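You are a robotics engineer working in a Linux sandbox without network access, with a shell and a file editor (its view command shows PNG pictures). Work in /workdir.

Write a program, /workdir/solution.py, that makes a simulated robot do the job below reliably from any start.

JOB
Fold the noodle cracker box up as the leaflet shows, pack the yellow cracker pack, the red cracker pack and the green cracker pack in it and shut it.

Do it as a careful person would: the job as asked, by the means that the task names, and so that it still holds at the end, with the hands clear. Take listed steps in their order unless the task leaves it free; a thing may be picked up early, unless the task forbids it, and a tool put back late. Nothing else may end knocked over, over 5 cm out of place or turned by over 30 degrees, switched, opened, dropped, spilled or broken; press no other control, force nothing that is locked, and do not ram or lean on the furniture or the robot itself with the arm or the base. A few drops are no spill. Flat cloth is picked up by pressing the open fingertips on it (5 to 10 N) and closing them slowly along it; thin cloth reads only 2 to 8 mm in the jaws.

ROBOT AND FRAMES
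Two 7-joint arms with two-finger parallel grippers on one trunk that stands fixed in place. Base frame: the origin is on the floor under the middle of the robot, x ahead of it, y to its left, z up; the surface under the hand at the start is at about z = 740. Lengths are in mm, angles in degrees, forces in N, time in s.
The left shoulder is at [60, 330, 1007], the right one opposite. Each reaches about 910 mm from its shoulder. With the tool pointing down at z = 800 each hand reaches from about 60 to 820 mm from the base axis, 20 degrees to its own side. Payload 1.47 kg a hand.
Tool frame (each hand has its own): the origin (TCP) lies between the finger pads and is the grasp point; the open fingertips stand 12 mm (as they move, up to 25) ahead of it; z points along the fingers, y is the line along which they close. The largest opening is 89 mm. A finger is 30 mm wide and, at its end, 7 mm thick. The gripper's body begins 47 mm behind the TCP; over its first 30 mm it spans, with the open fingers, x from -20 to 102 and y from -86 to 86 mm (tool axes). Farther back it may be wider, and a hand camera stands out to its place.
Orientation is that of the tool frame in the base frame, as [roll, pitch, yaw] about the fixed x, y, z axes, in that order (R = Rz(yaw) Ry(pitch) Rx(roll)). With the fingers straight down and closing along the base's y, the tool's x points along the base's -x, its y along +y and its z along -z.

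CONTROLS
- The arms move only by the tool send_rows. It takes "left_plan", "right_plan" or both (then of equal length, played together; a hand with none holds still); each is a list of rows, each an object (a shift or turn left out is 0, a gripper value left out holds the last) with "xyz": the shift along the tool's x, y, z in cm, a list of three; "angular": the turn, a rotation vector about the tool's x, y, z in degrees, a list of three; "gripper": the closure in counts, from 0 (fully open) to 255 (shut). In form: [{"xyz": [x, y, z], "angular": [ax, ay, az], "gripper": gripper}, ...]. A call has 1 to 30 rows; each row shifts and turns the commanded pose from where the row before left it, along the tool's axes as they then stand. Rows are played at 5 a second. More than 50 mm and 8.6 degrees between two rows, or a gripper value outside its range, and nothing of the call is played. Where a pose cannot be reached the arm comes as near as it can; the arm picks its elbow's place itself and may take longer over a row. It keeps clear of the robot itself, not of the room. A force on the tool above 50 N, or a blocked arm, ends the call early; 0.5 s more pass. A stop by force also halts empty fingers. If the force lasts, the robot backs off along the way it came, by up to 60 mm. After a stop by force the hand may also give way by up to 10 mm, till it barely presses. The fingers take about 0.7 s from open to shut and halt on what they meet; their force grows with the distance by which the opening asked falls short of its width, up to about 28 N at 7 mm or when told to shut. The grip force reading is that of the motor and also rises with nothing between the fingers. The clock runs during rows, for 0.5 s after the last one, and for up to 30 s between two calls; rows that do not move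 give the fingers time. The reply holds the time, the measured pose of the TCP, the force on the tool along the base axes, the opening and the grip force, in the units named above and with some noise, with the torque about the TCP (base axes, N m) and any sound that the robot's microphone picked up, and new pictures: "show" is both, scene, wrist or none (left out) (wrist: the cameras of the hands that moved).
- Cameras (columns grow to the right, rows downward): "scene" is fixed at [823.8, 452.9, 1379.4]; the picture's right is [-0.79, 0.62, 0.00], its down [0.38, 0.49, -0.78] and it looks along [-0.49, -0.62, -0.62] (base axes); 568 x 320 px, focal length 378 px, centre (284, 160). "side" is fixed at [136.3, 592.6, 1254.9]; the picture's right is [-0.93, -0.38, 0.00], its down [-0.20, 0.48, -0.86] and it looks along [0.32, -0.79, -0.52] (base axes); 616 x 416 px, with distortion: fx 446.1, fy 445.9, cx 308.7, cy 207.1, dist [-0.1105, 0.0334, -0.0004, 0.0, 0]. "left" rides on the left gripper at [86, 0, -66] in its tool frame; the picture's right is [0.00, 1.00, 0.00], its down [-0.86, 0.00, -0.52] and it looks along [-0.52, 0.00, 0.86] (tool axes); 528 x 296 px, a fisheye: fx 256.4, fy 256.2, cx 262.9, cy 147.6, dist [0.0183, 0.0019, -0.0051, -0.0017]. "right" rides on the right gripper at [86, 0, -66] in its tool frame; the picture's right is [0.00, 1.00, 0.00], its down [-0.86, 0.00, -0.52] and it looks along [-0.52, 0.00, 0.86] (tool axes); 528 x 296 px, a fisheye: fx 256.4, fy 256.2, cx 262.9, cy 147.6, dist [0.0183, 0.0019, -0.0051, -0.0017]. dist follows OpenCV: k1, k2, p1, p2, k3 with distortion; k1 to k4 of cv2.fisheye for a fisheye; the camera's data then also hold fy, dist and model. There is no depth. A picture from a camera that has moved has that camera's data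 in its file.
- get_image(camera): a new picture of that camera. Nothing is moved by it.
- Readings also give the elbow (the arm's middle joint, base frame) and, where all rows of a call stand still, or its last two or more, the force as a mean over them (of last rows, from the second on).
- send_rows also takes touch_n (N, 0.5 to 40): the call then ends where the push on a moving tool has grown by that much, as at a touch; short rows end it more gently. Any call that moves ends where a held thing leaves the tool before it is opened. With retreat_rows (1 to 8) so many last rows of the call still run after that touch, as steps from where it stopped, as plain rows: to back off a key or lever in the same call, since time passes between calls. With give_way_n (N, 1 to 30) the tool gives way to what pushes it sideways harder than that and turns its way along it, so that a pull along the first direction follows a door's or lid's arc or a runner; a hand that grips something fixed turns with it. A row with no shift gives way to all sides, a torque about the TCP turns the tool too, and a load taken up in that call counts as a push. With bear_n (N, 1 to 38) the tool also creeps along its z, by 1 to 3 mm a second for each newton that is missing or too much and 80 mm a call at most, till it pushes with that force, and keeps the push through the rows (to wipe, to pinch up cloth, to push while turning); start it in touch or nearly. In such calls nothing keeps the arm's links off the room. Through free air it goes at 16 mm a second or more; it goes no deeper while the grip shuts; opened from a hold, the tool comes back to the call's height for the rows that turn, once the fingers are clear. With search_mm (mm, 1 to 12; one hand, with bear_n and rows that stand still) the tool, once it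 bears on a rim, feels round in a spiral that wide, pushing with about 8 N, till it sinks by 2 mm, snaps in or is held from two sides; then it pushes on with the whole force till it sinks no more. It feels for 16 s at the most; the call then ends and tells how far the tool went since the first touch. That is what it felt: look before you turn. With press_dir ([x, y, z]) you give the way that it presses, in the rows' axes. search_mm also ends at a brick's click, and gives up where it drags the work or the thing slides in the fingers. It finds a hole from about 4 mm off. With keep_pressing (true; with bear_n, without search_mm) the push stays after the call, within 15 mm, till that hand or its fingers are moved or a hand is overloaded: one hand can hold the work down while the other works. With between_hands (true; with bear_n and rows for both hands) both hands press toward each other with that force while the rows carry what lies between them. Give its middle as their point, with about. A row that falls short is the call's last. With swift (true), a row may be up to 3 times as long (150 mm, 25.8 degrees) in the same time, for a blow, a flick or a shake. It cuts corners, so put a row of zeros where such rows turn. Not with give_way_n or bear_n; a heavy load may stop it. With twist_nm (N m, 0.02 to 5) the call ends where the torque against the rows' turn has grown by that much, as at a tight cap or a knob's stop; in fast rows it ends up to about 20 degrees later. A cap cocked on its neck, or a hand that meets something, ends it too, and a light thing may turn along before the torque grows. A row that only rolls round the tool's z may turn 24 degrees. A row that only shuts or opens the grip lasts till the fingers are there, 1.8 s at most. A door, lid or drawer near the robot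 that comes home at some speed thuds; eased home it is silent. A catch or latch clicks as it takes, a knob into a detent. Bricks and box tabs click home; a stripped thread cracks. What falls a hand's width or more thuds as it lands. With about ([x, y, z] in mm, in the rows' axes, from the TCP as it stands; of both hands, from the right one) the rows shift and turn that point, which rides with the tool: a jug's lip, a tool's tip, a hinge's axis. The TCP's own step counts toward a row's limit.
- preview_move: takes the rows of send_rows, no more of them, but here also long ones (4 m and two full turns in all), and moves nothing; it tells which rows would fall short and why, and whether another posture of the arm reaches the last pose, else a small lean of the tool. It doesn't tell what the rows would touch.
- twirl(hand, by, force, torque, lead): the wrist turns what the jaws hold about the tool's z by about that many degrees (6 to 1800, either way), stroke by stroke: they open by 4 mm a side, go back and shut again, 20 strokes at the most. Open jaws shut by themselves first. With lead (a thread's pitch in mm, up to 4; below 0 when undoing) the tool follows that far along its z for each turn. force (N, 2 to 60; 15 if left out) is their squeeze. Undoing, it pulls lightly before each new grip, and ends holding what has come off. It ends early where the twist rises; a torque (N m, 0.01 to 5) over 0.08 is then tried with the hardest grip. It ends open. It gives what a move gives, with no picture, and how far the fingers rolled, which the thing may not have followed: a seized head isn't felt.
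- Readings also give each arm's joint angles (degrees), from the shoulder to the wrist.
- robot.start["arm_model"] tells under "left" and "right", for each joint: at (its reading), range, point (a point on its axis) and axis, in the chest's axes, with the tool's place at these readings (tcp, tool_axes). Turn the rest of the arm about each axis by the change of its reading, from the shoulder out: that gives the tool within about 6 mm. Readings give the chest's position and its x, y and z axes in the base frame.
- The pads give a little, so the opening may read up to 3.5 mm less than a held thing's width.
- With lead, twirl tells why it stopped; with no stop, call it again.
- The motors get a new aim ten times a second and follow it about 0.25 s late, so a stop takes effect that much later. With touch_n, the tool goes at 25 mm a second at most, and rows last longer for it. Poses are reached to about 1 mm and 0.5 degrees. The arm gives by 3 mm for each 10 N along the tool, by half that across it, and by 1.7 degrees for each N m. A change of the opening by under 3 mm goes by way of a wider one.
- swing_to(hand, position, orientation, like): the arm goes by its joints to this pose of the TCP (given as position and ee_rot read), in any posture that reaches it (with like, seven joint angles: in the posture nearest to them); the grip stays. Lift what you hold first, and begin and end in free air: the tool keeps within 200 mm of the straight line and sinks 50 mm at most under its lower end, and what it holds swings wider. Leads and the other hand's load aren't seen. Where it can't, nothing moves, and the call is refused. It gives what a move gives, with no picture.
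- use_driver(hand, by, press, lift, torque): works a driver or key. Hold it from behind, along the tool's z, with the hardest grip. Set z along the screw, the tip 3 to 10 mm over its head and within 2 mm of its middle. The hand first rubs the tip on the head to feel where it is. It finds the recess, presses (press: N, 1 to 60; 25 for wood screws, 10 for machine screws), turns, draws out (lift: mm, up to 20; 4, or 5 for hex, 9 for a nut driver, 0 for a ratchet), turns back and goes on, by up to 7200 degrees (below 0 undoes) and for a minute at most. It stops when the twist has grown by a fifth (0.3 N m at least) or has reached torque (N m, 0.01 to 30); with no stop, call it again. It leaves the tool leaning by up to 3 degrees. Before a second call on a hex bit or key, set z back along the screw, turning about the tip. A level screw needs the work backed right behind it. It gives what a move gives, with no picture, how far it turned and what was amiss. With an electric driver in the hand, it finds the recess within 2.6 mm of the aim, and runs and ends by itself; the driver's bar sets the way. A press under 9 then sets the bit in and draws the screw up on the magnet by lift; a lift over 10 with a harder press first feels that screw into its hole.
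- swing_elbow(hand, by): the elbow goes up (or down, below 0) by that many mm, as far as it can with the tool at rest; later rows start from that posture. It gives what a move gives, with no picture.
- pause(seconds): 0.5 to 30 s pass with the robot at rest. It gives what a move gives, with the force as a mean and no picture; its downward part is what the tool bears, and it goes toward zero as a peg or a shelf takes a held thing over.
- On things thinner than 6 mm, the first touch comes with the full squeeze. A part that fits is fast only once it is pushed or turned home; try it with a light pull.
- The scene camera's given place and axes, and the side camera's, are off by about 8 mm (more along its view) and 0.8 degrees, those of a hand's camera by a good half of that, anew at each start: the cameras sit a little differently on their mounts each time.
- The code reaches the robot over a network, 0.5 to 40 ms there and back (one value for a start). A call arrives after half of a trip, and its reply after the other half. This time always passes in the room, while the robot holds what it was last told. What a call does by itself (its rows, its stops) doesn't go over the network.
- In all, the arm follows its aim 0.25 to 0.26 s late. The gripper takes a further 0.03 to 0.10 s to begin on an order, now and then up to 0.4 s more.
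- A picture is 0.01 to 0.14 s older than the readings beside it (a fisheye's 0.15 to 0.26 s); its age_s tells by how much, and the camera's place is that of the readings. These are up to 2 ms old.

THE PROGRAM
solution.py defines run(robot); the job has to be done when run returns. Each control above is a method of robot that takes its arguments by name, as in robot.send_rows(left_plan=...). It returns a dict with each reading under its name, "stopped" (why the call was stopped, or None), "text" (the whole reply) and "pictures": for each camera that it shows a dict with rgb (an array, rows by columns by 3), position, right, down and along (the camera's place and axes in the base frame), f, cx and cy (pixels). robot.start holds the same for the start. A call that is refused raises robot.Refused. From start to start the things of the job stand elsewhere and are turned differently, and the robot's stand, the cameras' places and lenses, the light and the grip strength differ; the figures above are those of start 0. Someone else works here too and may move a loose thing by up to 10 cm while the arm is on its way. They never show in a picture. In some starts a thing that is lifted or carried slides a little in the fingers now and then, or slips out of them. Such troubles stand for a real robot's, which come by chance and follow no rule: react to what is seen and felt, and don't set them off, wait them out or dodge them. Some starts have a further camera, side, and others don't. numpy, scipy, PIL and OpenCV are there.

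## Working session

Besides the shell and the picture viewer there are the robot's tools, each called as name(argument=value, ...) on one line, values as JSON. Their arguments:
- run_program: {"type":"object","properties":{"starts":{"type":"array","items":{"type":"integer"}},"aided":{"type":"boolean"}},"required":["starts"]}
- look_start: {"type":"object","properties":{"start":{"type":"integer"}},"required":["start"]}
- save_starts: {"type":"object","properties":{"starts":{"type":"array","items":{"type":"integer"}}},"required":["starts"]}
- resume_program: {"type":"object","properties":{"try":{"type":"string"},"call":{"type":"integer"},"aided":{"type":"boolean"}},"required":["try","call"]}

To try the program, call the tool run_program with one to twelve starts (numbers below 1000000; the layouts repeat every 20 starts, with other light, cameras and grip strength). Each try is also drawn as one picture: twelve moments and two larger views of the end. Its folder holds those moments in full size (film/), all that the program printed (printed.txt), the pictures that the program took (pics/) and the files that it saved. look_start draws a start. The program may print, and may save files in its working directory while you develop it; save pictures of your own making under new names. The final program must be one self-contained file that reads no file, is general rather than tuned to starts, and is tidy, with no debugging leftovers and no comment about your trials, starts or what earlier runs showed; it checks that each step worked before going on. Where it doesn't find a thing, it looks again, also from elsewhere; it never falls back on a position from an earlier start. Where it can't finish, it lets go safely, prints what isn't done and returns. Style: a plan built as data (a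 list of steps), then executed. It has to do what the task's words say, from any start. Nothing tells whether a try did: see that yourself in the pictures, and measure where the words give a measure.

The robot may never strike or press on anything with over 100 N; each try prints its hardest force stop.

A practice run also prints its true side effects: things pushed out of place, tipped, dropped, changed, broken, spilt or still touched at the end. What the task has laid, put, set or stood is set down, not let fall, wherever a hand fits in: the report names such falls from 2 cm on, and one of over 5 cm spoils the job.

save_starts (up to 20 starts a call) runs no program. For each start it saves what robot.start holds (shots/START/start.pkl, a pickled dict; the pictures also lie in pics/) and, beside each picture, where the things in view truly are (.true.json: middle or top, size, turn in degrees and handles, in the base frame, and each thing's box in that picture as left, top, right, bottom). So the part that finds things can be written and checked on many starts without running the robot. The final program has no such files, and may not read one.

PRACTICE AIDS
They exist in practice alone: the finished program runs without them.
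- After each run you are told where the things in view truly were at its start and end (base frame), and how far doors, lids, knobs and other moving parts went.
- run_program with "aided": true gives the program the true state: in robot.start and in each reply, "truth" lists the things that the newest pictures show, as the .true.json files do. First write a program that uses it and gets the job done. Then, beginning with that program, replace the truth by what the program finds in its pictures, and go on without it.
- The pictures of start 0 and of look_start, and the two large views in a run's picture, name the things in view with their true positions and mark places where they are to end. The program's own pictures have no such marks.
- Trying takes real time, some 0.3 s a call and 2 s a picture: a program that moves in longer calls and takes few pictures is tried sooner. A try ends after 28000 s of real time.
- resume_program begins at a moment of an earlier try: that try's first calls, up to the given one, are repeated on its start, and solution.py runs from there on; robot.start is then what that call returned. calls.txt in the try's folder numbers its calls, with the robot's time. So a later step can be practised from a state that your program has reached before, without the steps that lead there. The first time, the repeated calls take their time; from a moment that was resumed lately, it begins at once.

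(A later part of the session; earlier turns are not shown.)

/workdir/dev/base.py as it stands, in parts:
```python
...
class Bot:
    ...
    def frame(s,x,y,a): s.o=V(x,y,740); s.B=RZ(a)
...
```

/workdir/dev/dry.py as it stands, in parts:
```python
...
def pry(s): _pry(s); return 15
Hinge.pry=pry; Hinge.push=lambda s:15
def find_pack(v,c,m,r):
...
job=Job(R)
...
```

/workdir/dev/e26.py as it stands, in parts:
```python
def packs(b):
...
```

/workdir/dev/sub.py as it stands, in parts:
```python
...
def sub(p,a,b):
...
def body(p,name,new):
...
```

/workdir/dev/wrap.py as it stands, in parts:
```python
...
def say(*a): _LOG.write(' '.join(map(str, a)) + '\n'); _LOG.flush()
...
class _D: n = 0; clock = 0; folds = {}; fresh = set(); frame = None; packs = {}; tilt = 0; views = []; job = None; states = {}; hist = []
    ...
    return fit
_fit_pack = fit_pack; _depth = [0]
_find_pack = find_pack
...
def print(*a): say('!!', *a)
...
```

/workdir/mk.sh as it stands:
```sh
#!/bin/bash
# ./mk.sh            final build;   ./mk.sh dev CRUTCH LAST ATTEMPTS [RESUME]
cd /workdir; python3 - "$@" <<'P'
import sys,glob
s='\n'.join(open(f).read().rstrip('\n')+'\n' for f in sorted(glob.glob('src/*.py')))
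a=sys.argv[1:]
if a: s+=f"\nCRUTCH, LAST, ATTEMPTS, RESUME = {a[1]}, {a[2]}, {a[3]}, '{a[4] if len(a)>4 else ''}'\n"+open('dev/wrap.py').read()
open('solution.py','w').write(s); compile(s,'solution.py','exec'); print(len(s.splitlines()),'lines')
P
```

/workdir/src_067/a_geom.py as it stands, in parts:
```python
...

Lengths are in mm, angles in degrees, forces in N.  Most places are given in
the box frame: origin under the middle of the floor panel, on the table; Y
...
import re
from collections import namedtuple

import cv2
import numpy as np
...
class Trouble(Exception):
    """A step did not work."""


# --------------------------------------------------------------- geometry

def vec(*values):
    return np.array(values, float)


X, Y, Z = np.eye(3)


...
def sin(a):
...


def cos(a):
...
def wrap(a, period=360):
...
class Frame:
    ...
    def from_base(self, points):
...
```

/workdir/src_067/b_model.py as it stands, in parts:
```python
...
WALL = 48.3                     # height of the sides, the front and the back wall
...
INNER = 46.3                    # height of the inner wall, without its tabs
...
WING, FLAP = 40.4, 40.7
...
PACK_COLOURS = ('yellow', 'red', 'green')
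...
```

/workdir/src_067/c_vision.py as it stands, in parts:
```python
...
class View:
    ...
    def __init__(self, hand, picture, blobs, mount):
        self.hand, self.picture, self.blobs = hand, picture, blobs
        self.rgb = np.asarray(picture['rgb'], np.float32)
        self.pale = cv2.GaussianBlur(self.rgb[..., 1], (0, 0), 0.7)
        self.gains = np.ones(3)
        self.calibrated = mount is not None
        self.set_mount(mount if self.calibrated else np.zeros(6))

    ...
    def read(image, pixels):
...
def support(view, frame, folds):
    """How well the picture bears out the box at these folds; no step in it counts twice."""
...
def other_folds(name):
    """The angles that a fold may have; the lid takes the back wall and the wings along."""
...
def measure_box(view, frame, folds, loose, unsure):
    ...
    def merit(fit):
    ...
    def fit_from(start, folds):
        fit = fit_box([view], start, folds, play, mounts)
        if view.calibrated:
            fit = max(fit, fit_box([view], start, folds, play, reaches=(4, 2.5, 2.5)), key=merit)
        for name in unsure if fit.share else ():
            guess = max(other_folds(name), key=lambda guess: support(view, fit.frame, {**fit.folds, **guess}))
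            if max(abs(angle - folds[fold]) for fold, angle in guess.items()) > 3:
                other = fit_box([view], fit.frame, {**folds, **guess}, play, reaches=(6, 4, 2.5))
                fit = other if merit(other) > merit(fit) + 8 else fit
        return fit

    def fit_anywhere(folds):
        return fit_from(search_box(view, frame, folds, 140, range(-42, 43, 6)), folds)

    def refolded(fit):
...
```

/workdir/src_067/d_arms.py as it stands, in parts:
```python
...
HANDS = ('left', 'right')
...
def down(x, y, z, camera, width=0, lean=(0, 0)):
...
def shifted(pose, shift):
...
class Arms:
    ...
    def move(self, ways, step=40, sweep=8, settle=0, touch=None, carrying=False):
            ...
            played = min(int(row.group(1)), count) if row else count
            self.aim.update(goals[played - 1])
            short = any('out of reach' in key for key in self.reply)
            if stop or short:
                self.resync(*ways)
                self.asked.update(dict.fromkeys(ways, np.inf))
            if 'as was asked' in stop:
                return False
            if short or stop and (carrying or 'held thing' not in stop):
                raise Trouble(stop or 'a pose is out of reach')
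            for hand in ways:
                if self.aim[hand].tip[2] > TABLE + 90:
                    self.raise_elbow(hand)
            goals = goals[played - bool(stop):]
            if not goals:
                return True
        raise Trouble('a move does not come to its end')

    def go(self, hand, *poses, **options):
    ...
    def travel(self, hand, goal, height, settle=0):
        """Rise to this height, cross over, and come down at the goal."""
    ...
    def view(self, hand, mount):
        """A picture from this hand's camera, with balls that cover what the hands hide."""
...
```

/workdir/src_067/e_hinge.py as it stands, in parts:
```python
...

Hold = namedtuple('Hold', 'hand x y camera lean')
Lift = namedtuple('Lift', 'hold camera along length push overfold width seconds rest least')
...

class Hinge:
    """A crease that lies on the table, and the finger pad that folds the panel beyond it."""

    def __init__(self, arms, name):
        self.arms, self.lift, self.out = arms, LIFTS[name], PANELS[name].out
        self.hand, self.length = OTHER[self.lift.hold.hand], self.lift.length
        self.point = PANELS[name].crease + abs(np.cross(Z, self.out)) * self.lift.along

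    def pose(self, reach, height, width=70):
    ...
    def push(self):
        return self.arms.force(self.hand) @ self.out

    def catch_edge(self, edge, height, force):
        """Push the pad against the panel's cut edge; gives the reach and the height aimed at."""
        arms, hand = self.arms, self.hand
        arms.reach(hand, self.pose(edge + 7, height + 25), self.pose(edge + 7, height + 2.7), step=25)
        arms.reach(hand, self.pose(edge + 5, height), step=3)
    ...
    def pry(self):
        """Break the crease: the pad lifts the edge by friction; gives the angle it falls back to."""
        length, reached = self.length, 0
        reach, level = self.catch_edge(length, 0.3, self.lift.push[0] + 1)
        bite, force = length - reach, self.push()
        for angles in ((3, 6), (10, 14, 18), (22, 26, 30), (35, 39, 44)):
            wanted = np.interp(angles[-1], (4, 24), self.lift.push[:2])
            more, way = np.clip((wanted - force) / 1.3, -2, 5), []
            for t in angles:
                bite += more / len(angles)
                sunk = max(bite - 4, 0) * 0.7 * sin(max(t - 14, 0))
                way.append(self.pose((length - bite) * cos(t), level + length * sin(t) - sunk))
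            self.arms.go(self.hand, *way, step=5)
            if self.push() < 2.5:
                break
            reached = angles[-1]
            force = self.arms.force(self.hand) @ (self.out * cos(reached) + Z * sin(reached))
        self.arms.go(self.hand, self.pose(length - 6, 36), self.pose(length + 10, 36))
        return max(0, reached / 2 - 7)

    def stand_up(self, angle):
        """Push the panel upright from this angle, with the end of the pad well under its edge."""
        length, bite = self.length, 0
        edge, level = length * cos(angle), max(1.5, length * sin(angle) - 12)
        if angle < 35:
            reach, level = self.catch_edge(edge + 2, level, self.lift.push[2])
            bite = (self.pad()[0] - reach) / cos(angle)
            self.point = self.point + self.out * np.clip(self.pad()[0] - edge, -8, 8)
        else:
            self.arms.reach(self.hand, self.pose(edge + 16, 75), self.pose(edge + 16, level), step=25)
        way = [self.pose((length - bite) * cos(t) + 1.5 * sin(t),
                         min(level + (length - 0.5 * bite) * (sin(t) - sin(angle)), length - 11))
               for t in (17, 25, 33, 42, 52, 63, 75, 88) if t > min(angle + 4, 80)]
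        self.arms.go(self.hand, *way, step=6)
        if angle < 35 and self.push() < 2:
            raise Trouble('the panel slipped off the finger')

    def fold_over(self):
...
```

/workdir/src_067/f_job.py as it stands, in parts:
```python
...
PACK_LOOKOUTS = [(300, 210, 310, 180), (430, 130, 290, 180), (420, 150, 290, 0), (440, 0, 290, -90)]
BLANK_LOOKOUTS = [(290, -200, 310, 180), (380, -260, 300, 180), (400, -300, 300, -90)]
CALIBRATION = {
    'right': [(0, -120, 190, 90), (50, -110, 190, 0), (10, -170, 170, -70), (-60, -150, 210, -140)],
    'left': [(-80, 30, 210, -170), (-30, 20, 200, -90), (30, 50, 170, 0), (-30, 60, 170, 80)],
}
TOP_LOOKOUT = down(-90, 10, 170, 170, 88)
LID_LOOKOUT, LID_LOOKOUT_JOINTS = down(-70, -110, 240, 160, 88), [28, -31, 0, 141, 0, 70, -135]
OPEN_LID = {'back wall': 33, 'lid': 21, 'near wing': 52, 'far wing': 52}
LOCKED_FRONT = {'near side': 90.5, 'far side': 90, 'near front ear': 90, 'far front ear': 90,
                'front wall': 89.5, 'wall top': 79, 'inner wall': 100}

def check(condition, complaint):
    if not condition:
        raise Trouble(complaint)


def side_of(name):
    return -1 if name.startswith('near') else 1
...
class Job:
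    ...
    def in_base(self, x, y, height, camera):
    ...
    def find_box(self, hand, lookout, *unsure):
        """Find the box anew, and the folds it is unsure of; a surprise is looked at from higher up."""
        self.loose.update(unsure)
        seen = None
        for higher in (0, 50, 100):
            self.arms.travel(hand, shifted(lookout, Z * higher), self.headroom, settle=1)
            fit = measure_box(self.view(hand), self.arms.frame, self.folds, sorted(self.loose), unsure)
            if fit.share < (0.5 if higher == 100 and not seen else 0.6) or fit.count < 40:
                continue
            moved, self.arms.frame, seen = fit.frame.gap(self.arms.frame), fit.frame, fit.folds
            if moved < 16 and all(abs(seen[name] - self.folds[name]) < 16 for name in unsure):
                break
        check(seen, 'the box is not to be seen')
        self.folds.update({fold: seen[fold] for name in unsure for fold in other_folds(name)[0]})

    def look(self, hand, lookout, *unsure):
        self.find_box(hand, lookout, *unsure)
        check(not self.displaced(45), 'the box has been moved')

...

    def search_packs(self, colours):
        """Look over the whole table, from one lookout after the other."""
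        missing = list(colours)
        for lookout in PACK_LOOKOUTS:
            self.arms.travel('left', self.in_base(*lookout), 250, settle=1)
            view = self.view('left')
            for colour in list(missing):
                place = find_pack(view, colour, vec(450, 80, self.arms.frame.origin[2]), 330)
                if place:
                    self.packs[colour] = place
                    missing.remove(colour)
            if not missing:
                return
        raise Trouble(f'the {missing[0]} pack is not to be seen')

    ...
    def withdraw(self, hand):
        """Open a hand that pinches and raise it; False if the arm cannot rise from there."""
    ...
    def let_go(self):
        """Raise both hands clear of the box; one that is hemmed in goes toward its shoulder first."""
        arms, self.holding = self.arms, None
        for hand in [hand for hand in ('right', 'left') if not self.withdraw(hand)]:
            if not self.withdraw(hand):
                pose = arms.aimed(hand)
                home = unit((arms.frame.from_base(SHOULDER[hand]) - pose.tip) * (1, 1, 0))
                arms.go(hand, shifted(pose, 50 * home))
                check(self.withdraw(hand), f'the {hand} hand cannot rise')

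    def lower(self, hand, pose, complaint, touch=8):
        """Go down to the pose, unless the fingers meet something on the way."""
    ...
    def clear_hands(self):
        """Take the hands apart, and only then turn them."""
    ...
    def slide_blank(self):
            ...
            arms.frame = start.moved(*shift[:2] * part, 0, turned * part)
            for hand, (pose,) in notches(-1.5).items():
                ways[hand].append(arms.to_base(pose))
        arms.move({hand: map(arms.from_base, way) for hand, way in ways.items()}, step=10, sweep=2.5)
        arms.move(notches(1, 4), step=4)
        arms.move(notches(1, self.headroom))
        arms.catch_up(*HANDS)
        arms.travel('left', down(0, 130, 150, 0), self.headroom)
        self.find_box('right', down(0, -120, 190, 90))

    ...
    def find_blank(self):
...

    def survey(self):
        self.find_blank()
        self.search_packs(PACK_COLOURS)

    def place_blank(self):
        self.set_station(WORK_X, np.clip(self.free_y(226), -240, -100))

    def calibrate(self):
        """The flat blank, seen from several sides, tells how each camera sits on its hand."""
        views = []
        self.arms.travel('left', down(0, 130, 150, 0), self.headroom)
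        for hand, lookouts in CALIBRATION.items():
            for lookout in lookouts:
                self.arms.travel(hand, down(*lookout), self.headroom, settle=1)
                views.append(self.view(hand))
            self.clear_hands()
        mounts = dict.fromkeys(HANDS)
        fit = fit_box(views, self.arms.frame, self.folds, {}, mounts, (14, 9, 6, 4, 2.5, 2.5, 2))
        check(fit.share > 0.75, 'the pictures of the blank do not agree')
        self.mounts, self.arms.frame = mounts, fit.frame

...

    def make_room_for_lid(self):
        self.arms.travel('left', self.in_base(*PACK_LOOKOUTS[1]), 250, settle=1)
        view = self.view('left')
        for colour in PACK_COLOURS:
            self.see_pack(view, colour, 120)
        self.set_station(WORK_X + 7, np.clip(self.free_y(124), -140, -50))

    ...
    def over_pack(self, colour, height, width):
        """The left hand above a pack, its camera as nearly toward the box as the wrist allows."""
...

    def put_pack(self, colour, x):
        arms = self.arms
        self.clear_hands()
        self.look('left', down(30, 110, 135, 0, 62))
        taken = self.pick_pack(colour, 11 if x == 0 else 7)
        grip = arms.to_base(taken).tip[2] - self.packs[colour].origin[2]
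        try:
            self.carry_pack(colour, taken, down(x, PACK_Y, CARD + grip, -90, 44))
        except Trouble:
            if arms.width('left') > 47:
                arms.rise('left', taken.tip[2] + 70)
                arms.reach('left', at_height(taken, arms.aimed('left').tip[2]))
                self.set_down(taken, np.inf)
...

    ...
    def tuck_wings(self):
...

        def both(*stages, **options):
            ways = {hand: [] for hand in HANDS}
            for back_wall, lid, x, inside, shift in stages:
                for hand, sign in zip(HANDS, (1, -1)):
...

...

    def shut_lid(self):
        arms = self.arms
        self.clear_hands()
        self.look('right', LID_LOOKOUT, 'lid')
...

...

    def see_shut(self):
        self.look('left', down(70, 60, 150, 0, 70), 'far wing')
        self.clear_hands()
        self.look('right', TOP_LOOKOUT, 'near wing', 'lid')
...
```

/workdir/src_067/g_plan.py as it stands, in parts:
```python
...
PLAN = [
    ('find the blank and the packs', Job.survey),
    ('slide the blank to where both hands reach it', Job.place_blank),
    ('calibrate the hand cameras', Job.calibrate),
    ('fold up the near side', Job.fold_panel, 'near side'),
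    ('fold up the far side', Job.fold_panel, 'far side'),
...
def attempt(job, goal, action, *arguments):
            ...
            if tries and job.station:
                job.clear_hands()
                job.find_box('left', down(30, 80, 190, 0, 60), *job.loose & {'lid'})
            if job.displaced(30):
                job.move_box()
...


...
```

```bash
cd /workdir; cat > dev/p68.py <<'E'
exec(open('/workdir/dev/sub.py').read())
# 1 slip check
sub(H,'''        way = [self.pose((length - bite) * cos(t) + 1.5 * sin(t),
                         min(level + (length - 0.5 * bite) * (sin(t) - sin(angle)), length - 11))
               for t in (17, 25, 33, 42, 52, 63, 75, 88) if t > min(angle + 4, 80)]
        self.arms.go(self.hand, *way, step=6)
        if angle < 35 and self.push() < 2:
            raise Trouble('the panel slipped off the finger')
''','''        for angles in ((17, 25, 33, 42), (52, 63, 75, 88)):
            way = [self.pose((length - bite) * cos(t) + 1.5 * sin(t),
                             min(level + (length - 0.5 * bite) * (sin(t) - sin(angle)), length - 11))
                   for t in angles if t > min(angle + 4, 80)]
            if way:
                self.arms.go(self.hand, *way, step=6)
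                felt = max(felt, self.load())
        check(angle >= 35 or felt > 2.2, 'the panel has slipped off the finger')
''')
sub(H,"length, bite = self.length, 0\n","length, bite, felt = self.length, 0, 0\n")
sub(H,'''        return self.arms.force(self.hand) @ self.out

''','''        return self.arms.force(self.hand) @ self.out

    def load(self):
        return np.linalg.norm(self.arms.force(self.hand))

''')
# 2 no edge
sub(H,'''        bite, force = length - reach, self.push()
''','''        if self.load() < 6:     # a panel that gives way so easily is well off the table already
            self.arms.go(self.hand, self.pose(length + 10, 12), self.pose(length + 10, 36))
            return 35
        bite, force = length - reach, self.push()
''')
sub(J,'''def check(condition, complaint):
    if not condition:
        raise Trouble(complaint)


''','')
sub('/workdir/src/a_geom.py','''    """A step did not work."""
''','''    """A step did not work."""


class OutOfReach(Trouble):
    """An arm has stopped short of a pose."""


def check(condition, complaint):
    if not condition:
        raise Trouble(complaint)
''')
sub('/workdir/src/a_geom.py','from collections import namedtuple\n','from collections import namedtuple\nfrom contextlib import suppress\n')
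# 3 order
sub(J,'''        """Raise both hands clear of the box; one that is hemmed in goes toward its shoulder first."""
        arms, self.holding = self.arms, None
        for hand in [hand for hand in ('right', 'left') if not self.withdraw(hand)]:
''','''        """Raise both hands, the pressing one last; one that is hemmed in goes toward its shoulder."""
        arms, self.holding = self.arms, None
        hands = sorted(('right', 'left'), key=arms.pressing)
        for hand in [hand for hand in hands if not self.withdraw(hand)]:
''')
# 5 reach
sub(A,'''            if short or stop and (carrying or 'held thing' not in stop):
                raise Trouble(stop or 'a pose is out of reach')
''','''            check(not stop or ('held thing' in stop and not carrying), stop)
            if short:
                raise OutOfReach('a pose is out of reach')
''')
sub(J,'''            self.arms.travel(hand, shifted(lookout, Z * higher), self.headroom, settle=1)
''','''            with suppress(OutOfReach):
                self.arms.travel(hand, shifted(lookout, Z * higher), self.headroom, settle=1)
''')
sub(J,'''    def look(self, hand, lookout, *unsure):''','''    def find_box_again(self):
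        """Take the hands clear and look for the box, with the left camera once it is calibrated."""
        self.clear_hands()
        if self.mounts['left'] is None:
            self.find_box('right', BLANK_LOOKOUT)
        else:
            self.find_box('left', down(30, 80, 190, 0, 60), *self.loose & {'lid'})

    def look(self, hand, lookout, *unsure):''')
sub(P,'''                job.clear_hands()
                job.find_box('left', down(30, 80, 190, 0, 60), *job.loose & {'lid'})
''','''                job.find_box_again()
''')
sub(J,"self.find_box('right', down(0, -120, 190, 90))","self.find_box('right', BLANK_LOOKOUT)")
# 6 rough calibration
sub(J,'''BLANK_LOOKOUTS = [(290, -200, 310, 180), (380, -260, 300, 180), (400, -300, 300, -90)]
CALIBRATION = {
    'right': [(0, -120, 190, 90), (50, -110, 190, 0), (10, -170, 170, -70), (-60, -150, 210, -140)],
    'left': [(-80, 30, 210, -170), (-30, 20, 200, -90), (30, 50, 170, 0), (-30, 60, 170, 80)],
}
''','''BLANK_LOOKOUTS = [(290, -200, 310, 180), (380, -260, 300, 180), (400, -300, 300, -90)]
CALIBRATION = {
    'right': [down(0, -120, 190, 90), down(50, -110, 190, 0),
              down(10, -170, 170, -70), down(-60, -150, 210, -140)],
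    'left': [down(-80, 30, 210, -170), down(-30, 20, 200, -90),
             down(30, 50, 170, 0), down(-30, 60, 170, 80)],
}
OVER_BLANK = CALIBRATION['right'][0]
''')
sub(J,"'right', BLANK_LOOKOUT)","'right', OVER_BLANK)")
sub(J,'''    def search_packs(self, colours):''','''    def look_around(self, hand, lookouts):
        views = []
        for lookout in lookouts:
            self.arms.travel(hand, lookout, self.headroom, settle=1)
            views.append(self.view(hand))
        return views

    def fit_mounts(self, views, least):
        """The flat blank, seen from several sides, tells how each camera sits on its hand."""
        mounts = dict.fromkeys(HANDS)
        fit = fit_box(views, self.arms.frame, self.folds, {}, mounts, (14, 9, 6, 4, 2.5, 2.5, 2))
        check(fit.share > least, 'the pictures of the blank do not agree')
        self.mounts, self.arms.frame = mounts, fit.frame

    def search_packs(self, colours):''')
sub(J,'''        self.find_blank()
        self.search_packs(PACK_COLOURS)
''','''        self.find_blank()
        lookouts = CALIBRATION['right'][1], OVER_BLANK, self.in_base(*BLANK_LOOKOUTS[0])
        self.fit_mounts(self.look_around('right', lookouts), 0.55)
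        self.search_packs(PACK_COLOURS)
''')
body(J,'calibrate','''
    def calibrate(self):
        views = []
        self.arms.travel('left', down(0, 130, 150, 0), self.headroom)
        for hand, lookouts in CALIBRATION.items():
            views += self.look_around(hand, lookouts)
            self.clear_hands()
        self.fit_mounts(views, 0.75)
''')
sub(W,'''_fit_pack = fit_pack; _depth''','''_fit_box = fit_box
def fit_box(views, *a, **k):
    fit = _fit_box(views, *a, **k)
    if len(views) > 1 and _D.frame: say(f"  CAL {len(views)} share {fit.share:.2f} n{fit.count} err{_D.frame.from_base(fit.frame.origin)[:2]}{wrap(fit.frame.heading - _D.frame.heading):.1f}", a[3])
    return fit
_fit_pack = fit_pack; _depth''')
E
python3 dev/p68.py && sed -i 's/Hinge.push=lambda s:15/Hinge.push=Hinge.load=lambda s:15/' dev/dry.py && ./mk.sh && for s in 106 111 118 103; do echo == $s; python3 dev/dry.py $s | grep -v '(check)' | head -20; done
```

```text
1760 lines
== 106
   close crease the near wing 136
   43s crease the near wing {'right': (153, 361)}
   close crease the flap 136
106 time 900 calls 616 pics 85
== 111
   close crease the near wing 136
   43s crease the near wing {'right': (146, 357)}
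   close crease the flap 136
111 time 902 calls 618 pics 85
== 118
   close fold up the near side 131
   IK fold up the near side right [ 259. -213.  786.] err 0.0 [ 31. -29.   0. 180.  -5.  25. 120.]
   49s fold up the near side {'right': (138, 313)}
   close fold up the far side 131
   54s fold up the far side {'left': (486, 631)}
   IK turn in the near back ear right [ 249. -223.  774.] err 0.0 [ 30. -26.   0. 181.  -4.  25.  78.]
   26s turn in the near back ear {'right': (136, 299)}
   close crease the near wing 136
   43s crease the near wing {'right': (144, 355)}
   close crease the flap 136
118 time 907 calls 619 pics 85
== 103
   49s fold up the near side {'right': (152, 304)}
   26s turn in the near back ear {'right': (146, 298)}
   IK crease the near wing right [ 299. -315.  765.] err 0.0 [  4. -19.   0. 179.   0.  15.  88.]
   close crease the near wing 136
   43s crease the near wing {'right': (144, 355)}
   close crease the flap 136
103 time 895 calls 614 pics 85
```

```bash
cd /workdir; python3 - <<'E'
import json,glob
for S in range(100,120):
    T={}
    for f in glob.glob(f'/workdir/shots/{S}/pics/*.true.json'):
        d=json.load(open(f)); d=d if isinstance(d,list) else d.get('things',d)
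        for t in d: T[t['name']]=t
    b=T['noodle cracker box']; print(S%20, [round(v) for v in b['centre'][:2]], round(b['yaw']%360-180), ' '.join(f"{c[0]}{[round(v) for v in T[c+' cracker pack']['centre'][:2]]}" for c in ('yellow','red','green') if c+' cracker pack' in T))
E
time python3 dev/ev2.py
```

```text
0 [450, -268] -32 y[365, 56] r[417, 181] g[625, 97]
1 [388, -211] 3 y[407, 53] r[385, 191] g[566, 61]
2 [431, -72] 6 y[332, 180] r[356, 298] g[537, 257]
3 [397, -180] 0 y[263, 73] r[305, 209] g[536, 188]
4 [373, -91] -9 y[310, 179] r[342, 297] g[585, 274]
5 [482, -188] -31 y[352, 91] r[407, 201] g[579, 80]
6 [472, -82] -10 y[319, 173] r[379, 285] g[598, 301]
7 [412, -139] -11 y[428, 85] r[396, 205] g[612, 215]
8 [500, -138] 4 y[308, 95] r[255, 237] g[452, 246]
9 [413, -184] -22 y[324, 42] r[296, 214] g[497, 177]
10 [372, -185] 10 y[296, 74] r[264, 200] g[550, 171]
11 [437, -174] -10 y[398, 75] r[385, 222] g[568, 142]
12 [395, -134] -3 y[407, 103] r[405, 223] g[589, 224]
13 [404, -216] 22 y[351, 81] r[474, 85] g[282, 88]
14 [487, -131] -9 y[330, 118] r[374, 245] g[598, 181]
15 [499, -191] -7 y[431, 118] r[444, 223] g[588, 81]
16 [454, -158] 21 y[389, 67] r[371, 185] g[663, 73]
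17 [403, -192] 14 y[418, 78] r[353, 172] g[571, 149]
18 [442, -292] -32 y[344, 33] r[386, 220] g[566, -1]
19 [370, -202] 9 y[357, 48] r[306, 154] g[552, 100]
near side 26 bad 0 
far side 24 bad 9 45>-1(14)e2 45>76(13)e4 85>6(13)e5 45>5(15)e3 85>0(15)e2 45>76(14)e3 85>6(14)e5 45>76(15)e3 85>76(15)e3
inner wall 51 bad 10 15>15(38)e1 15>27(38)e5 15>30(38)e4 15>30(38)e5 15>27(38)e5 15>27(38)e4 15>30(38)e4 15>30(38)e4 15>88(77)e2 77>77(6)e3
far wing 15 bad 0 
near wing 15 bad 1 52>22(12)e2
flap 20 bad 0 
2.011589288711548
real	2m24.466s
user	4m10.372s
sys	0m1.548s
```

```bash
cd /workdir; cp src/c_vision.py /tmp/c_vision_before.py; python3 - <<'E'
exec(open('/workdir/dev/sub.py').read())
sub(C,'''        for name in unsure if fit.share else ():
            guess = max(other_folds(name), key=lambda guess: support(view, fit.frame, {**fit.folds, **guess}))
            if max(abs(angle - folds[fold]) for fold, angle in guess.items()) > 3:
                other = fit_box([view], fit.frame, {**folds, **guess}, play, reaches=(6, 4, 2.5))
                fit = other if merit(other) > merit(fit) + 8 else fit
        return fit
''','''        for name in unsure if fit.share else ():
            others = [other for place in (fit.frame, start) for other in refit(place, folds, fit, name)]
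            fit = max([fit] + [other for other in others if merit(other) > merit(fit) + 8], key=merit)
        return fit

    def refit(place, folds, fit, name):
        guess = max(other_folds(name), key=lambda guess: support(view, place, {**fit.folds, **guess}))
        if max(abs(angle - folds[fold]) for fold, angle in guess.items()) > 3:
            yield fit_box([view], place, {**folds, **guess}, play, reaches=(6, 4, 2.5))
''')
E
time python3 dev/ev2.py
```

```text
near side 26 bad 0 
far side 24 bad 2 45>1(13)e6 85>6(13)e5
inner wall 51 bad 1 15>15(38)e1
far wing 15 bad 0 
near wing 15 bad 1 52>22(12)e2
flap 20 bad 0 
3.340923547744751
real	4m7.152s
user	7m15.084s
sys	0m1.517s
```

```bash
cd /workdir; time python3 dev/ev.py 067 '' -v 2>&1 | tail -45 | cut -c1-170
```

```text
16l  n 11 mean [-0.6 -0.2  0. ] max [1.4 1.1 0.8] share 0.90/0.93 cnt192 0.2s 
16r  n 11 mean [ 1.1 -0.2 -0.2] max [2.  1.8 0.9] share 0.91/0.97 cnt95 0.2s 
16r* n 11 mean [ 1.2  0.1 -0.2] max [2.1 1.  0.8] share 0.70/0.78 cnt205 5.2s fold -1..1
17l  n 11 mean [-0.8  0.5  0. ] max [1.9 1.7 0.7] share 0.83/0.93 cnt202 0.3s 
18l  n 11 mean [-0.5  0.5  0. ] max [1.5 1.9 0.7] share 0.85/0.91 cnt199 0.3s 
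19l  n 11 mean [-0.4  0.4  0. ] max [1.8 2.3 0.7] share 0.83/0.94 cnt199 0.4s 
20l  n 11 mean [-0.4  0.6  0. ] max [2.  2.6 0.7] share 0.84/0.94 cnt206 0.3s 
21l  n 27 mean [-0.4  0.6  0. ] max [1.8 2.3 0.7] share 0.80/0.94 cnt198 0.3s 
22l  n 22 mean [-0.5  0.3  0.1] max [1.6 1.4 0.8] share 0.83/0.95 cnt186 0.3s 
23r* n 39 mean [ 0.6 -0.1 -0.2] max [2.  1.3 0.9] share 0.61/0.85 cnt151 7.6s fold -1..1
25l* n 11 mean [-0.3  0.5 -0.1] max [1.5 1.5 0.8] share 0.89/0.93 cnt175 1.1s fold 1..1
25r* n 11 mean [ 0.7 -0.3 -0.3] max [1.9 1.1 1.2] share 0.77/0.88 cnt145 6.5s fold -1..1
ALL 587 rms [1.11 1.75 0.43] >2.5: 40 >4: 15 share<.6: 1 mean share 0.896 fold>7: 4
04l  067_start25 18 [ 1.3 -3.9 -0.8] 0.75 n92 
06l  067_start25 22 [-0.4 -3.1 -0.5] 0.94 n101 
15r* 067_start25 48 [ 3.1  0.3 -0.9] 0.95 n129 FL97(100)
03r* 067_start27 14 [ 3.  -1.4  1.2] 0.75 n80 NS90(85)
07l* 067_start27 24 [-0.5  1.3  0.2] 0.97 n115 IW84(76)
07l* 067_start28 27 [0.3 2.  0.1] 0.93 n119 IW84(77)
03r* 067_start30 14 [ 4.1 -0.   1. ] 0.79 n84 NS86(84)
04l  067_start30 16 [-1.2 -4.2  0.4] 0.74 n82 
04l* 067_start30 17 [-3.4  0.4  0.6] 0.80 n104 FS88(85)
07l* 067_start30 24 [-1.   0.4  0.2] 0.99 n115 IW84(76)
04l  067_start38 15 [ 0.3  3.6 -0.2] 0.88 n85 
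04l* 067_start43 21 [ 1.  -3.5 -0.3] 0.75 n107 FS85(85)
06l* 067_start43 25 [-1.4 -3.3 -0.4] 0.86 n96 NFE87(88)
07l  067_start51 25 [-0.2 -3.1 -0.6] 0.73 n153 
07l* 067_start51 28 [-3.8 -9.2 -0.6] 0.71 n60 
07l  067_start51 29 [-3.6 -8.2 -0.4] 0.61 n56 
07l  067_start51 30 [-3.2 -9.6 -0. ] 0.75 n65 
07l  067_start51 31 [-4.  -9.5 -0.1] 0.69 n59 
07l* 067_start51 35 [ -1.6 -10.2   0.4] 0.66 n81 
07l  067_start51 36 [-3.6 -8.4 -0.4] 0.67 n56 
07l  067_start51 37 [-3.2 -8.8 -0.5] 0.59 n55 
07l  067_start51 38 [-2.7 -8.4  0. ] 0.72 n63 
07l* 067_start51 40 [-3.9 -9.3 -0.4] 0.63 n52 
07l* 067_start51 42 [-1.6 -9.6  0.5] 0.73 n90 
07l  067_start51 43 [-2.4 -9.1 -0.2] 0.71 n60 
07l  067_start51 44 [-3.8 -9.3 -0.2] 0.68 n63 
07l  067_start51 45 [-3.3 -9.1 -0.1] 0.70 n61 
04l  067_start54 18 [ 1.2 -3.5  0.3] 0.71 n83 
04l* 067_start54 19 [-3.8  0.2 -0.9] 0.80 n102 FS90(84)
07l* 067_start54 26 [-0.9  1.4  0.2] 0.95 n122 IW88(76)
04l  067_start57 17 [-1.4  3.2 -0.8] 0.90 n96 
07l* 067_start57 25 [-3.1 -2.4 -0.2] 0.92 n58 IW77(77)
real	4m47.098s
user	8m36.936s
sys	0m1.035s
```

```bash
cd /workdir; ./mk.sh; awk 'length>100{print FILENAME":"FNR": "length": "$0}' src/*.py; python3 - <<'E'
import ast,re,collections
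s=open('/workdir/solution.py').read(); t=ast.parse(s)
words=collections.Counter(re.findall(r'[A-Za-z_]\w*',s))
for n in ast.walk(t):
    if isinstance(n,(ast.FunctionDef,ast.ClassDef)) and words[n.name]<2: print('unused def',n.name)
    if isinstance(n,ast.Name) and isinstance(n.ctx,ast.Store) and words[n.id]<2: print('unused',n.id,n.lineno)
for f in ast.walk(t):
    if isinstance(f,ast.FunctionDef):
        st={x.id for x in ast.walk(f) if isinstance(x,ast.Name) and isinstance(x.ctx,ast.Store)}|{a.arg for a in f.args.args}
        ld={x.id for x in ast.walk(f) if isinstance(x,ast.Name) and isinstance(x.ctx,ast.Load)}
        if st-ld-{'_','self'}: print(f.name,st-ld-{'_','self'})
E
```

```text
1763 lines
src/c_vision.py:86: 103:         values = values - np.linalg.solve(normal, slopes.T @ (errors * weights) + values / spread ** 2)
src/c_vision.py:138: 111:     strength = [contrast * np.exp(-0.5 * (offsets / (reach + 1)) ** 2) for offsets, contrast in (falls, rises)]
src/c_vision.py:230: 111:         guesses.append({'back wall': back_wall, 'lid': slope - back_wall, 'near wing': wing, 'far wing': wing})
src/c_vision.py:249: 104:             others = [other for place in (fit.frame, start) for other in refit(place, folds, fit, name)]
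src/c_vision.py:250: 102:             fit = max([fit] + [other for other in others if merit(other) > merit(fit) + 8], key=merit)
src/c_vision.py:254: 102:         guess = max(other_folds(name), key=lambda guess: support(view, place, {**fit.folds, **guess}))
src/c_vision.py:275: 102:     points = frame.to_base([[(x, y, CARD) for x in range(-90, 91, 10)] for y in range(-290, 180, 10)])
src/c_vision.py:282: 102:     """How strongly each pixel has a pack's colour: above 0 on the pack, below 0 on wood and board."""
src/c_vision.py:285: 109:         'yellow': (np.minimum(green, np.minimum(3 * green - 1.5 * red, 4 * red - 3.3 * green)) - blue, 0.12),
src/c_vision.py:293: 103:     """Points on a pack's outline as seen from the eye and on its label's borders, with the way out."""
src/c_vision.py:316: 107:         normals = unit(view.project(frame.to_base(points + np.cross(outs, Z))) - pixels)[:, ::-1] * (1, -1)
src/c_vision.py:335: 102:     image, valid = view.from_above(tint(view, colour), middle + Z * PACK[2] * 0.6, reach + half, cell)
src/d_arms.py:66: 103:     """How many rows to send in one call; long turns in the air are split, as they swing the elbows."""
src/d_arms.py:67: 104:     spins = np.cumsum([max(abs(rotvec(a[hand].axes.T @ b[hand].axes)[2]) * (b[hand].tip[2] > TABLE + 90)
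src/d_arms.py:128: 104:         return self.reply.get(f'{hand}_mean force', self.reply[f'{hand}_wrist_force']) @ self.frame.axes
src/d_arms.py:147: 106:             ends = {hand: (coordinates(hand, last[hand]), coordinates(hand, goal[hand])) for hand in goal}
src/d_arms.py:245: 102:         self.call('send_rows', **{f'{hand}_plan': [{}] * 5 + [step] * count + [{}] * 2}, bear_n=force)
src/d_arms.py:262: 106:                 balls += [((86, 0, -103), 42), ((0, 0, -163), 65), ((0, 0, -243), 75), ((0, 0, -323), 90)]
src/e_hinge.py:14: 105:     'near side': Lift(Hold('left', 55, 68, 70, (10, 8)), -90, 33, WALL, (12, 12, 7), 157, 30, 5, 85, 72),
src/e_hinge.py:15: 108:     'far side': Lift(Hold('right', -50, -5, -90, (-3, -14)), 90, 33, WALL, (12, 12, 7), 157, 30, 5, 85, 72),
src/e_hinge.py:17: 109:     'far wing': Lift(Hold('left', -30, -175, 80, (0, 12)), -90, -205, WING, (15, 15, 7), 106, 40, 0, 52, 42),
src/e_hinge.py:18: 109:     'near wing': Lift(Hold('left', 30, -175, 80, (0, 12)), -90, -205, WING, (15, 15, 7), 106, 40, 0, 52, 42),
src/e_hinge.py:50: 102:         arms.reach(hand, self.pose(edge + 7, height + 25), self.pose(edge + 7, height + 2.7), step=25)
src/e_hinge.py:59: 101:             reach, level = reach - more, level + sag * more + np.clip(height - self.pad()[1], 0, 0.8)
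src/e_hinge.py:63: 101:         """Break the crease: the pad lifts the edge by friction; gives the angle it falls back to."""
src/e_hinge.py:94: 102:             self.arms.reach(self.hand, self.pose(edge + 16, 75), self.pose(edge + 16, level), step=25)
src/e_hinge.py:97: 101:                              min(level + (length - 0.5 * bite) * (sin(t) - sin(angle)), length - 11))
src/e_hinge.py:119: 105:             lag = self.pad()[1] - 1.5 - (self.length - 9) * sin(lift.overfold) + 1.5 * cos(lift.overfold)
src/e_hinge.py:129: 104:         """Draw a side out a little with the inner finger, so that its ears swing clear of the floor."""
src/f_job.py:63: 107:         """A picture; the left camera, which looks for the packs, has its colours balanced on the blank."""
src/f_job.py:75: 103:         """Find the box anew, and the folds it is unsure of; a surprise is looked at from higher up."""
src/f_job.py:81: 103:             fit = measure_box(self.view(hand), self.arms.frame, self.folds, sorted(self.loose), unsure)
src/f_job.py:107: 101:         check(self.folds[name] >= least, f'the {name} stands at {self.folds[name]:.0f} degrees only')
src/f_job.py:145: 105:             place = find_pack(view, colour, self.packs[colour].origin, reach) or (share > 0.68 and place)
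src/f_job.py:169: 102:         """Raise both hands, the pressing one last; one that is hemmed in goes toward its shoulder."""
src/f_job.py:182: 106:         check(arms.go(hand, pose, touch=touch) or arms.actual(hand).tip[2] < pose.tip[2] + 2.5, complaint)
src/f_job.py:268: 102:             above = arms.actual('left').tip[2] - table - 0.2 - max(arms.force('left')[2] - 1, 0) / 2.2
src/f_job.py:277: 102:         shift, turned = self.station.origin - start.origin, wrap(self.station.heading - start.heading)
src/f_job.py:283: 101:         arms.move({hand: map(arms.from_base, way) for hand, way in ways.items()}, step=10, sweep=2.5)
src/f_job.py:370: 101:         hand, lookout = 'left' if end[1] > 0 else 'right', down(sign * 105, end[1] * 140, 125, 0, 60)
src/f_job.py:381: 104:             pad = backing - inward * (2 + gap + 15 * cos(angle) + 9 * max(-sin(angle), 0)) + up * height
src/f_job.py:427: 107:         for height, lean, width in ((36.3, 49, 46.5), (39.4, 40, 40.8), (39.9, 28, 37.5), (36.7, 16, 34.2),
src/f_job.py:428: 107:                                     (31, 6, 30.9), (26, 0, 27.5), (21, 0, 22), (18, 0, 17), (17, 0, 13.4)):
src/f_job.py:454: 108:             arms.move({'left': [at_height(guide, max(guide.tip[2] - 0.8 * depth, 4))._replace(width=width)],
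src/f_job.py:468: 109:         """The sides have to stand upright: leaning out they stop the inner wall, leaning in the wall top."""
src/f_job.py:474: 102:         unlocked = {**self.folds, 'front wall': 52, 'wall top': 25, 'inner wall': 80}, set(self.loose)
src/f_job.py:484: 104:             check(self.folds['front wall'] > (70 if clicked else 78), 'the tabs are not in their slots')
src/f_job.py:520: 103:         for angle in range(10, 91, 10):     # in short calls, within which the elbow stays in its place
src/f_job.py:551: 103:             places.append((x, y, wrap(self.packs[colour].heading - self.arms.frame.heading - 90, 180)))
src/f_job.py:558: 109:         if not self.in_box(pack) and np.any(np.all(abs(fingers[:, :2]) < (SIDE_X + 5, FRONT_Y + 5), axis=1)):
src/f_job.py:564: 101:         """Take a pack with the fingertips this high up its sides; gives the pose it was taken in."""
src/f_job.py:579: 111:         self.lower('left', self.over_pack(colour, 14, 62), f'the fingers do not fit over the {colour} pack', 6)
src/f_job.py:590: 101:         """Lower what the left hand holds till it lies, within this of the pose, and let go of it."""
src/f_job.py:605: 102:         arms.go('left', *way, at_height(way[-1], over.tip[2]), over, step=25, settle=1, carrying=True)
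src/f_job.py:608: 104:         expected = Frame(*arms.frame.to_base((slot.tip[0], PACK_Y, CARD + 62)), arms.frame.heading + 90)
src/f_job.py:643: 103:         arms.go('left', *[down(0, PACK_Y, 17, -90, width) for width in (20, 35, 45, 54, 62)], settle=3)
src/f_job.py:648: 105:         """Draw the packs together in the middle of the box, out of the way of the wings and the flap."""
src/f_job.py:690: 115:         check(arms.force('left')[0] > 2.5 and arms.force('right')[0] < -2.5, 'the wings are not between the hands')
src/f_job.py:693: 109:             (90, 56, 22), (90, 64, 22), (90, 71, 22), (90, 78, 22)) if back_wall + lid > sum(start)], step=6)
src/f_job.py:694: 111:         both((90, 78, 102, 23, Y * 22), (90, 78, 125, 23, (0, 22, 5)), (90, 78, 130, 23, (0, 22, 60)), step=10)
src/f_job.py:712: 101:         check(arms.go('right', *way, step=5, settle=5, touch=20) or arms.actual('right').tip[2] < 53,
src/g_plan.py:58: 106:     print('Not done: ' + '; '.join(step[0] for step in steps) if steps else 'The box is packed and shut.')
unused def run
```

```bash
cd /workdir; cat > dev/p69.py <<'E'
exec(open('/workdir/dev/sub.py').read())
s=open(H).read()
a=s.index('Hold = namedtuple'); b=s.index('class Hinge')
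s=s[:a]+'''Hold = namedtuple('Hold', 'hand x y camera lean')      # where a hand presses the board to the table
FLOOR_HOLD = Hold('right', 15, -58, -90, (0, -12))

# How the other hand folds a panel: its camera's azimuth, its place along the crease, the panel's length,
# the pushes on the edge (at the start and the top of the first lift, and in the second), the angle to
# which it is pressed over, with what opening and for how long, and its usual and least angle at rest.
Lift = namedtuple('Lift', 'hold camera along length push overfold width seconds rest least')
SIDE_LIFT = dict(along=33, length=WALL, push=(12, 12, 7), overfold=157, width=30, seconds=5, rest=85, least=72)
WING_LIFT = dict(along=-205, length=WING, push=(15, 15, 7), overfold=106, width=40, seconds=0, rest=52, least=42)

# Board springs back to about half of its fold, so each panel is folded well past its place.
# The wings alone are left springy: their push on the sides is what keeps the lid shut.
# A hard push makes the inner wall fold at its own crease, not at that of the wall top.
LIFTS = {
    'near side': Lift(Hold('left', 55, 68, 70, (10, 8)), -90, **SIDE_LIFT),
    'far side': Lift(Hold('right', -50, -5, -90, (-3, -14)), 90, **SIDE_LIFT),
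    'inner wall': Lift(FLOOR_HOLD, 0, along=0, length=INNER, push=(13, 21, 13),
                       overfold=150, width=70, seconds=1.5, rest=77, least=55),
    'far wing': Lift(Hold('left', -30, -175, 80, (0, 12)), -90, **WING_LIFT),
    'near wing': Lift(Hold('left', 30, -175, 80, (0, 12)), -90, **WING_LIFT),
    'flap': Lift(Hold('left', 0, -185, 80, (0, 12)), 0, along=0, length=FLAP, push=(15, 15, 7),
                 overfold=172, width=40, seconds=4, rest=100, least=88),
}


'''+s[b:]
s=s.replace('''SIDE_LIFT = dict(along=33, length=WALL, push=(12, 12, 7), overfold=157, width=30, seconds=5, rest=85, least=72)
WING_LIFT = dict(along=-205, length=WING, push=(15, 15, 7), overfold=106, width=40, seconds=0, rest=52, least=42)
''','''SIDE_LIFT = dict(along=33, length=WALL, push=(12, 12, 7),
                 overfold=157, width=30, seconds=5, rest=85, least=72)
WING_LIFT = dict(along=-205, length=WING, push=(15, 15, 7),
                 overfold=106, width=40, seconds=0, rest=52, least=42)
''')
open(H,'w').write(s)
sub(C,'''    strength = [contrast * np.exp(-0.5 * (offsets / (reach + 1)) ** 2) for offsets, contrast in (falls, rises)]
''','''    strength = [contrast * np.exp(-0.5 * (offsets / (reach + 1)) ** 2)
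                for offsets, contrast in (falls, rises)]
''')
sub(C,'''        guesses.append({'back wall': back_wall, 'lid': slope - back_wall, 'near wing': wing, 'far wing': wing})
''','''        guesses.append({'back wall': back_wall, 'lid': slope - back_wall,
                        'near wing': wing, 'far wing': wing})
''')
sub(J,'''        self.lower('left', self.over_pack(colour, 14, 62), f'the fingers do not fit over the {colour} pack', 6)
''','''        self.lower('left', self.over_pack(colour, 14, 62), f'the fingers do not fit over the {colour} pack',
                   touch=6)
''')
sub(J,'''        check(arms.force('left')[0] > 2.5 and arms.force('right')[0] < -2.5, 'the wings are not between the hands')
''','''        check(arms.force('left')[0] > 2.5 and arms.force('right')[0] < -2.5,
              'the wings are not between the hands')
''')
sub(J,'''        both((90, 78, 102, 23, Y * 22), (90, 78, 125, 23, (0, 22, 5)), (90, 78, 130, 23, (0, 22, 60)), step=10)
''','''        both((90, 78, 102, 23, Y * 22), (90, 78, 125, 23, (0, 22, 5)), (90, 78, 130, 23, (0, 22, 60)),
             step=10)
''')
sub(J,'''        def both(*stages, **options):
''','''        def both(*stages, **options):
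            """A stage: the two folds, half the gap between the hands, their place on the wings, a shift."""
''')
sub(J,'''    def put_pack(self, colour, x):
''','''    def put_pack(self, colour, x):
        """Lay a pack in the box at this x; one that does not go in is put back where it was."""
''')
sub(J,'''    def make_room_for_lid(self):
''','''    def make_room_for_lid(self):
        """Move the box as far to the left as the packs allow, so that the left hand reaches the lid."""
''')
sub(J,'''    def shut_lid(self):
''','''    def shut_lid(self):
        """Tuck the wings in, then press the lid down, which takes its flap in behind the front wall."""
''')
sub(J,'''    def survey(self):
''','''    def survey(self):
        """Find the blank, look at it from three sides to know its place well, and find the packs."""
''')
sub(J,'''    def see_shut(self):
''','''    def see_shut(self):
        """Look at the lid and at both wings; a lid that has come up is pressed down again."""
''')
sub(P,'''    print('Not done: ' + '; '.join(step[0] for step in steps) if steps else 'The box is packed and shut.')
''','''    if steps:
        print('Not done: ' + '; '.join(step[0] for step in steps) + '.')
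    else:
        print('The box is packed and shut.')
''')
sub('/workdir/src/a_geom.py','''Lengths are in mm,''','''The job is the list PLAN at the end of this file.  The hand cameras find the box by fitting
a jointed model of its panels to the edges in their pictures, which also tells the folds' angles.

Lengths are in mm,''')
E
python3 dev/p69.py; ./mk.sh; awk 'length>110{print FILENAME":"FNR": "length}' src/*.py; python3 dev/dry.py 106 | grep -v '(check)' | tail -2; ./mk.sh dev 0 3 4
```

```text
1788 lines
   close crease the flap 136
106 time 900 calls 616 pics 85
1917 lines
```

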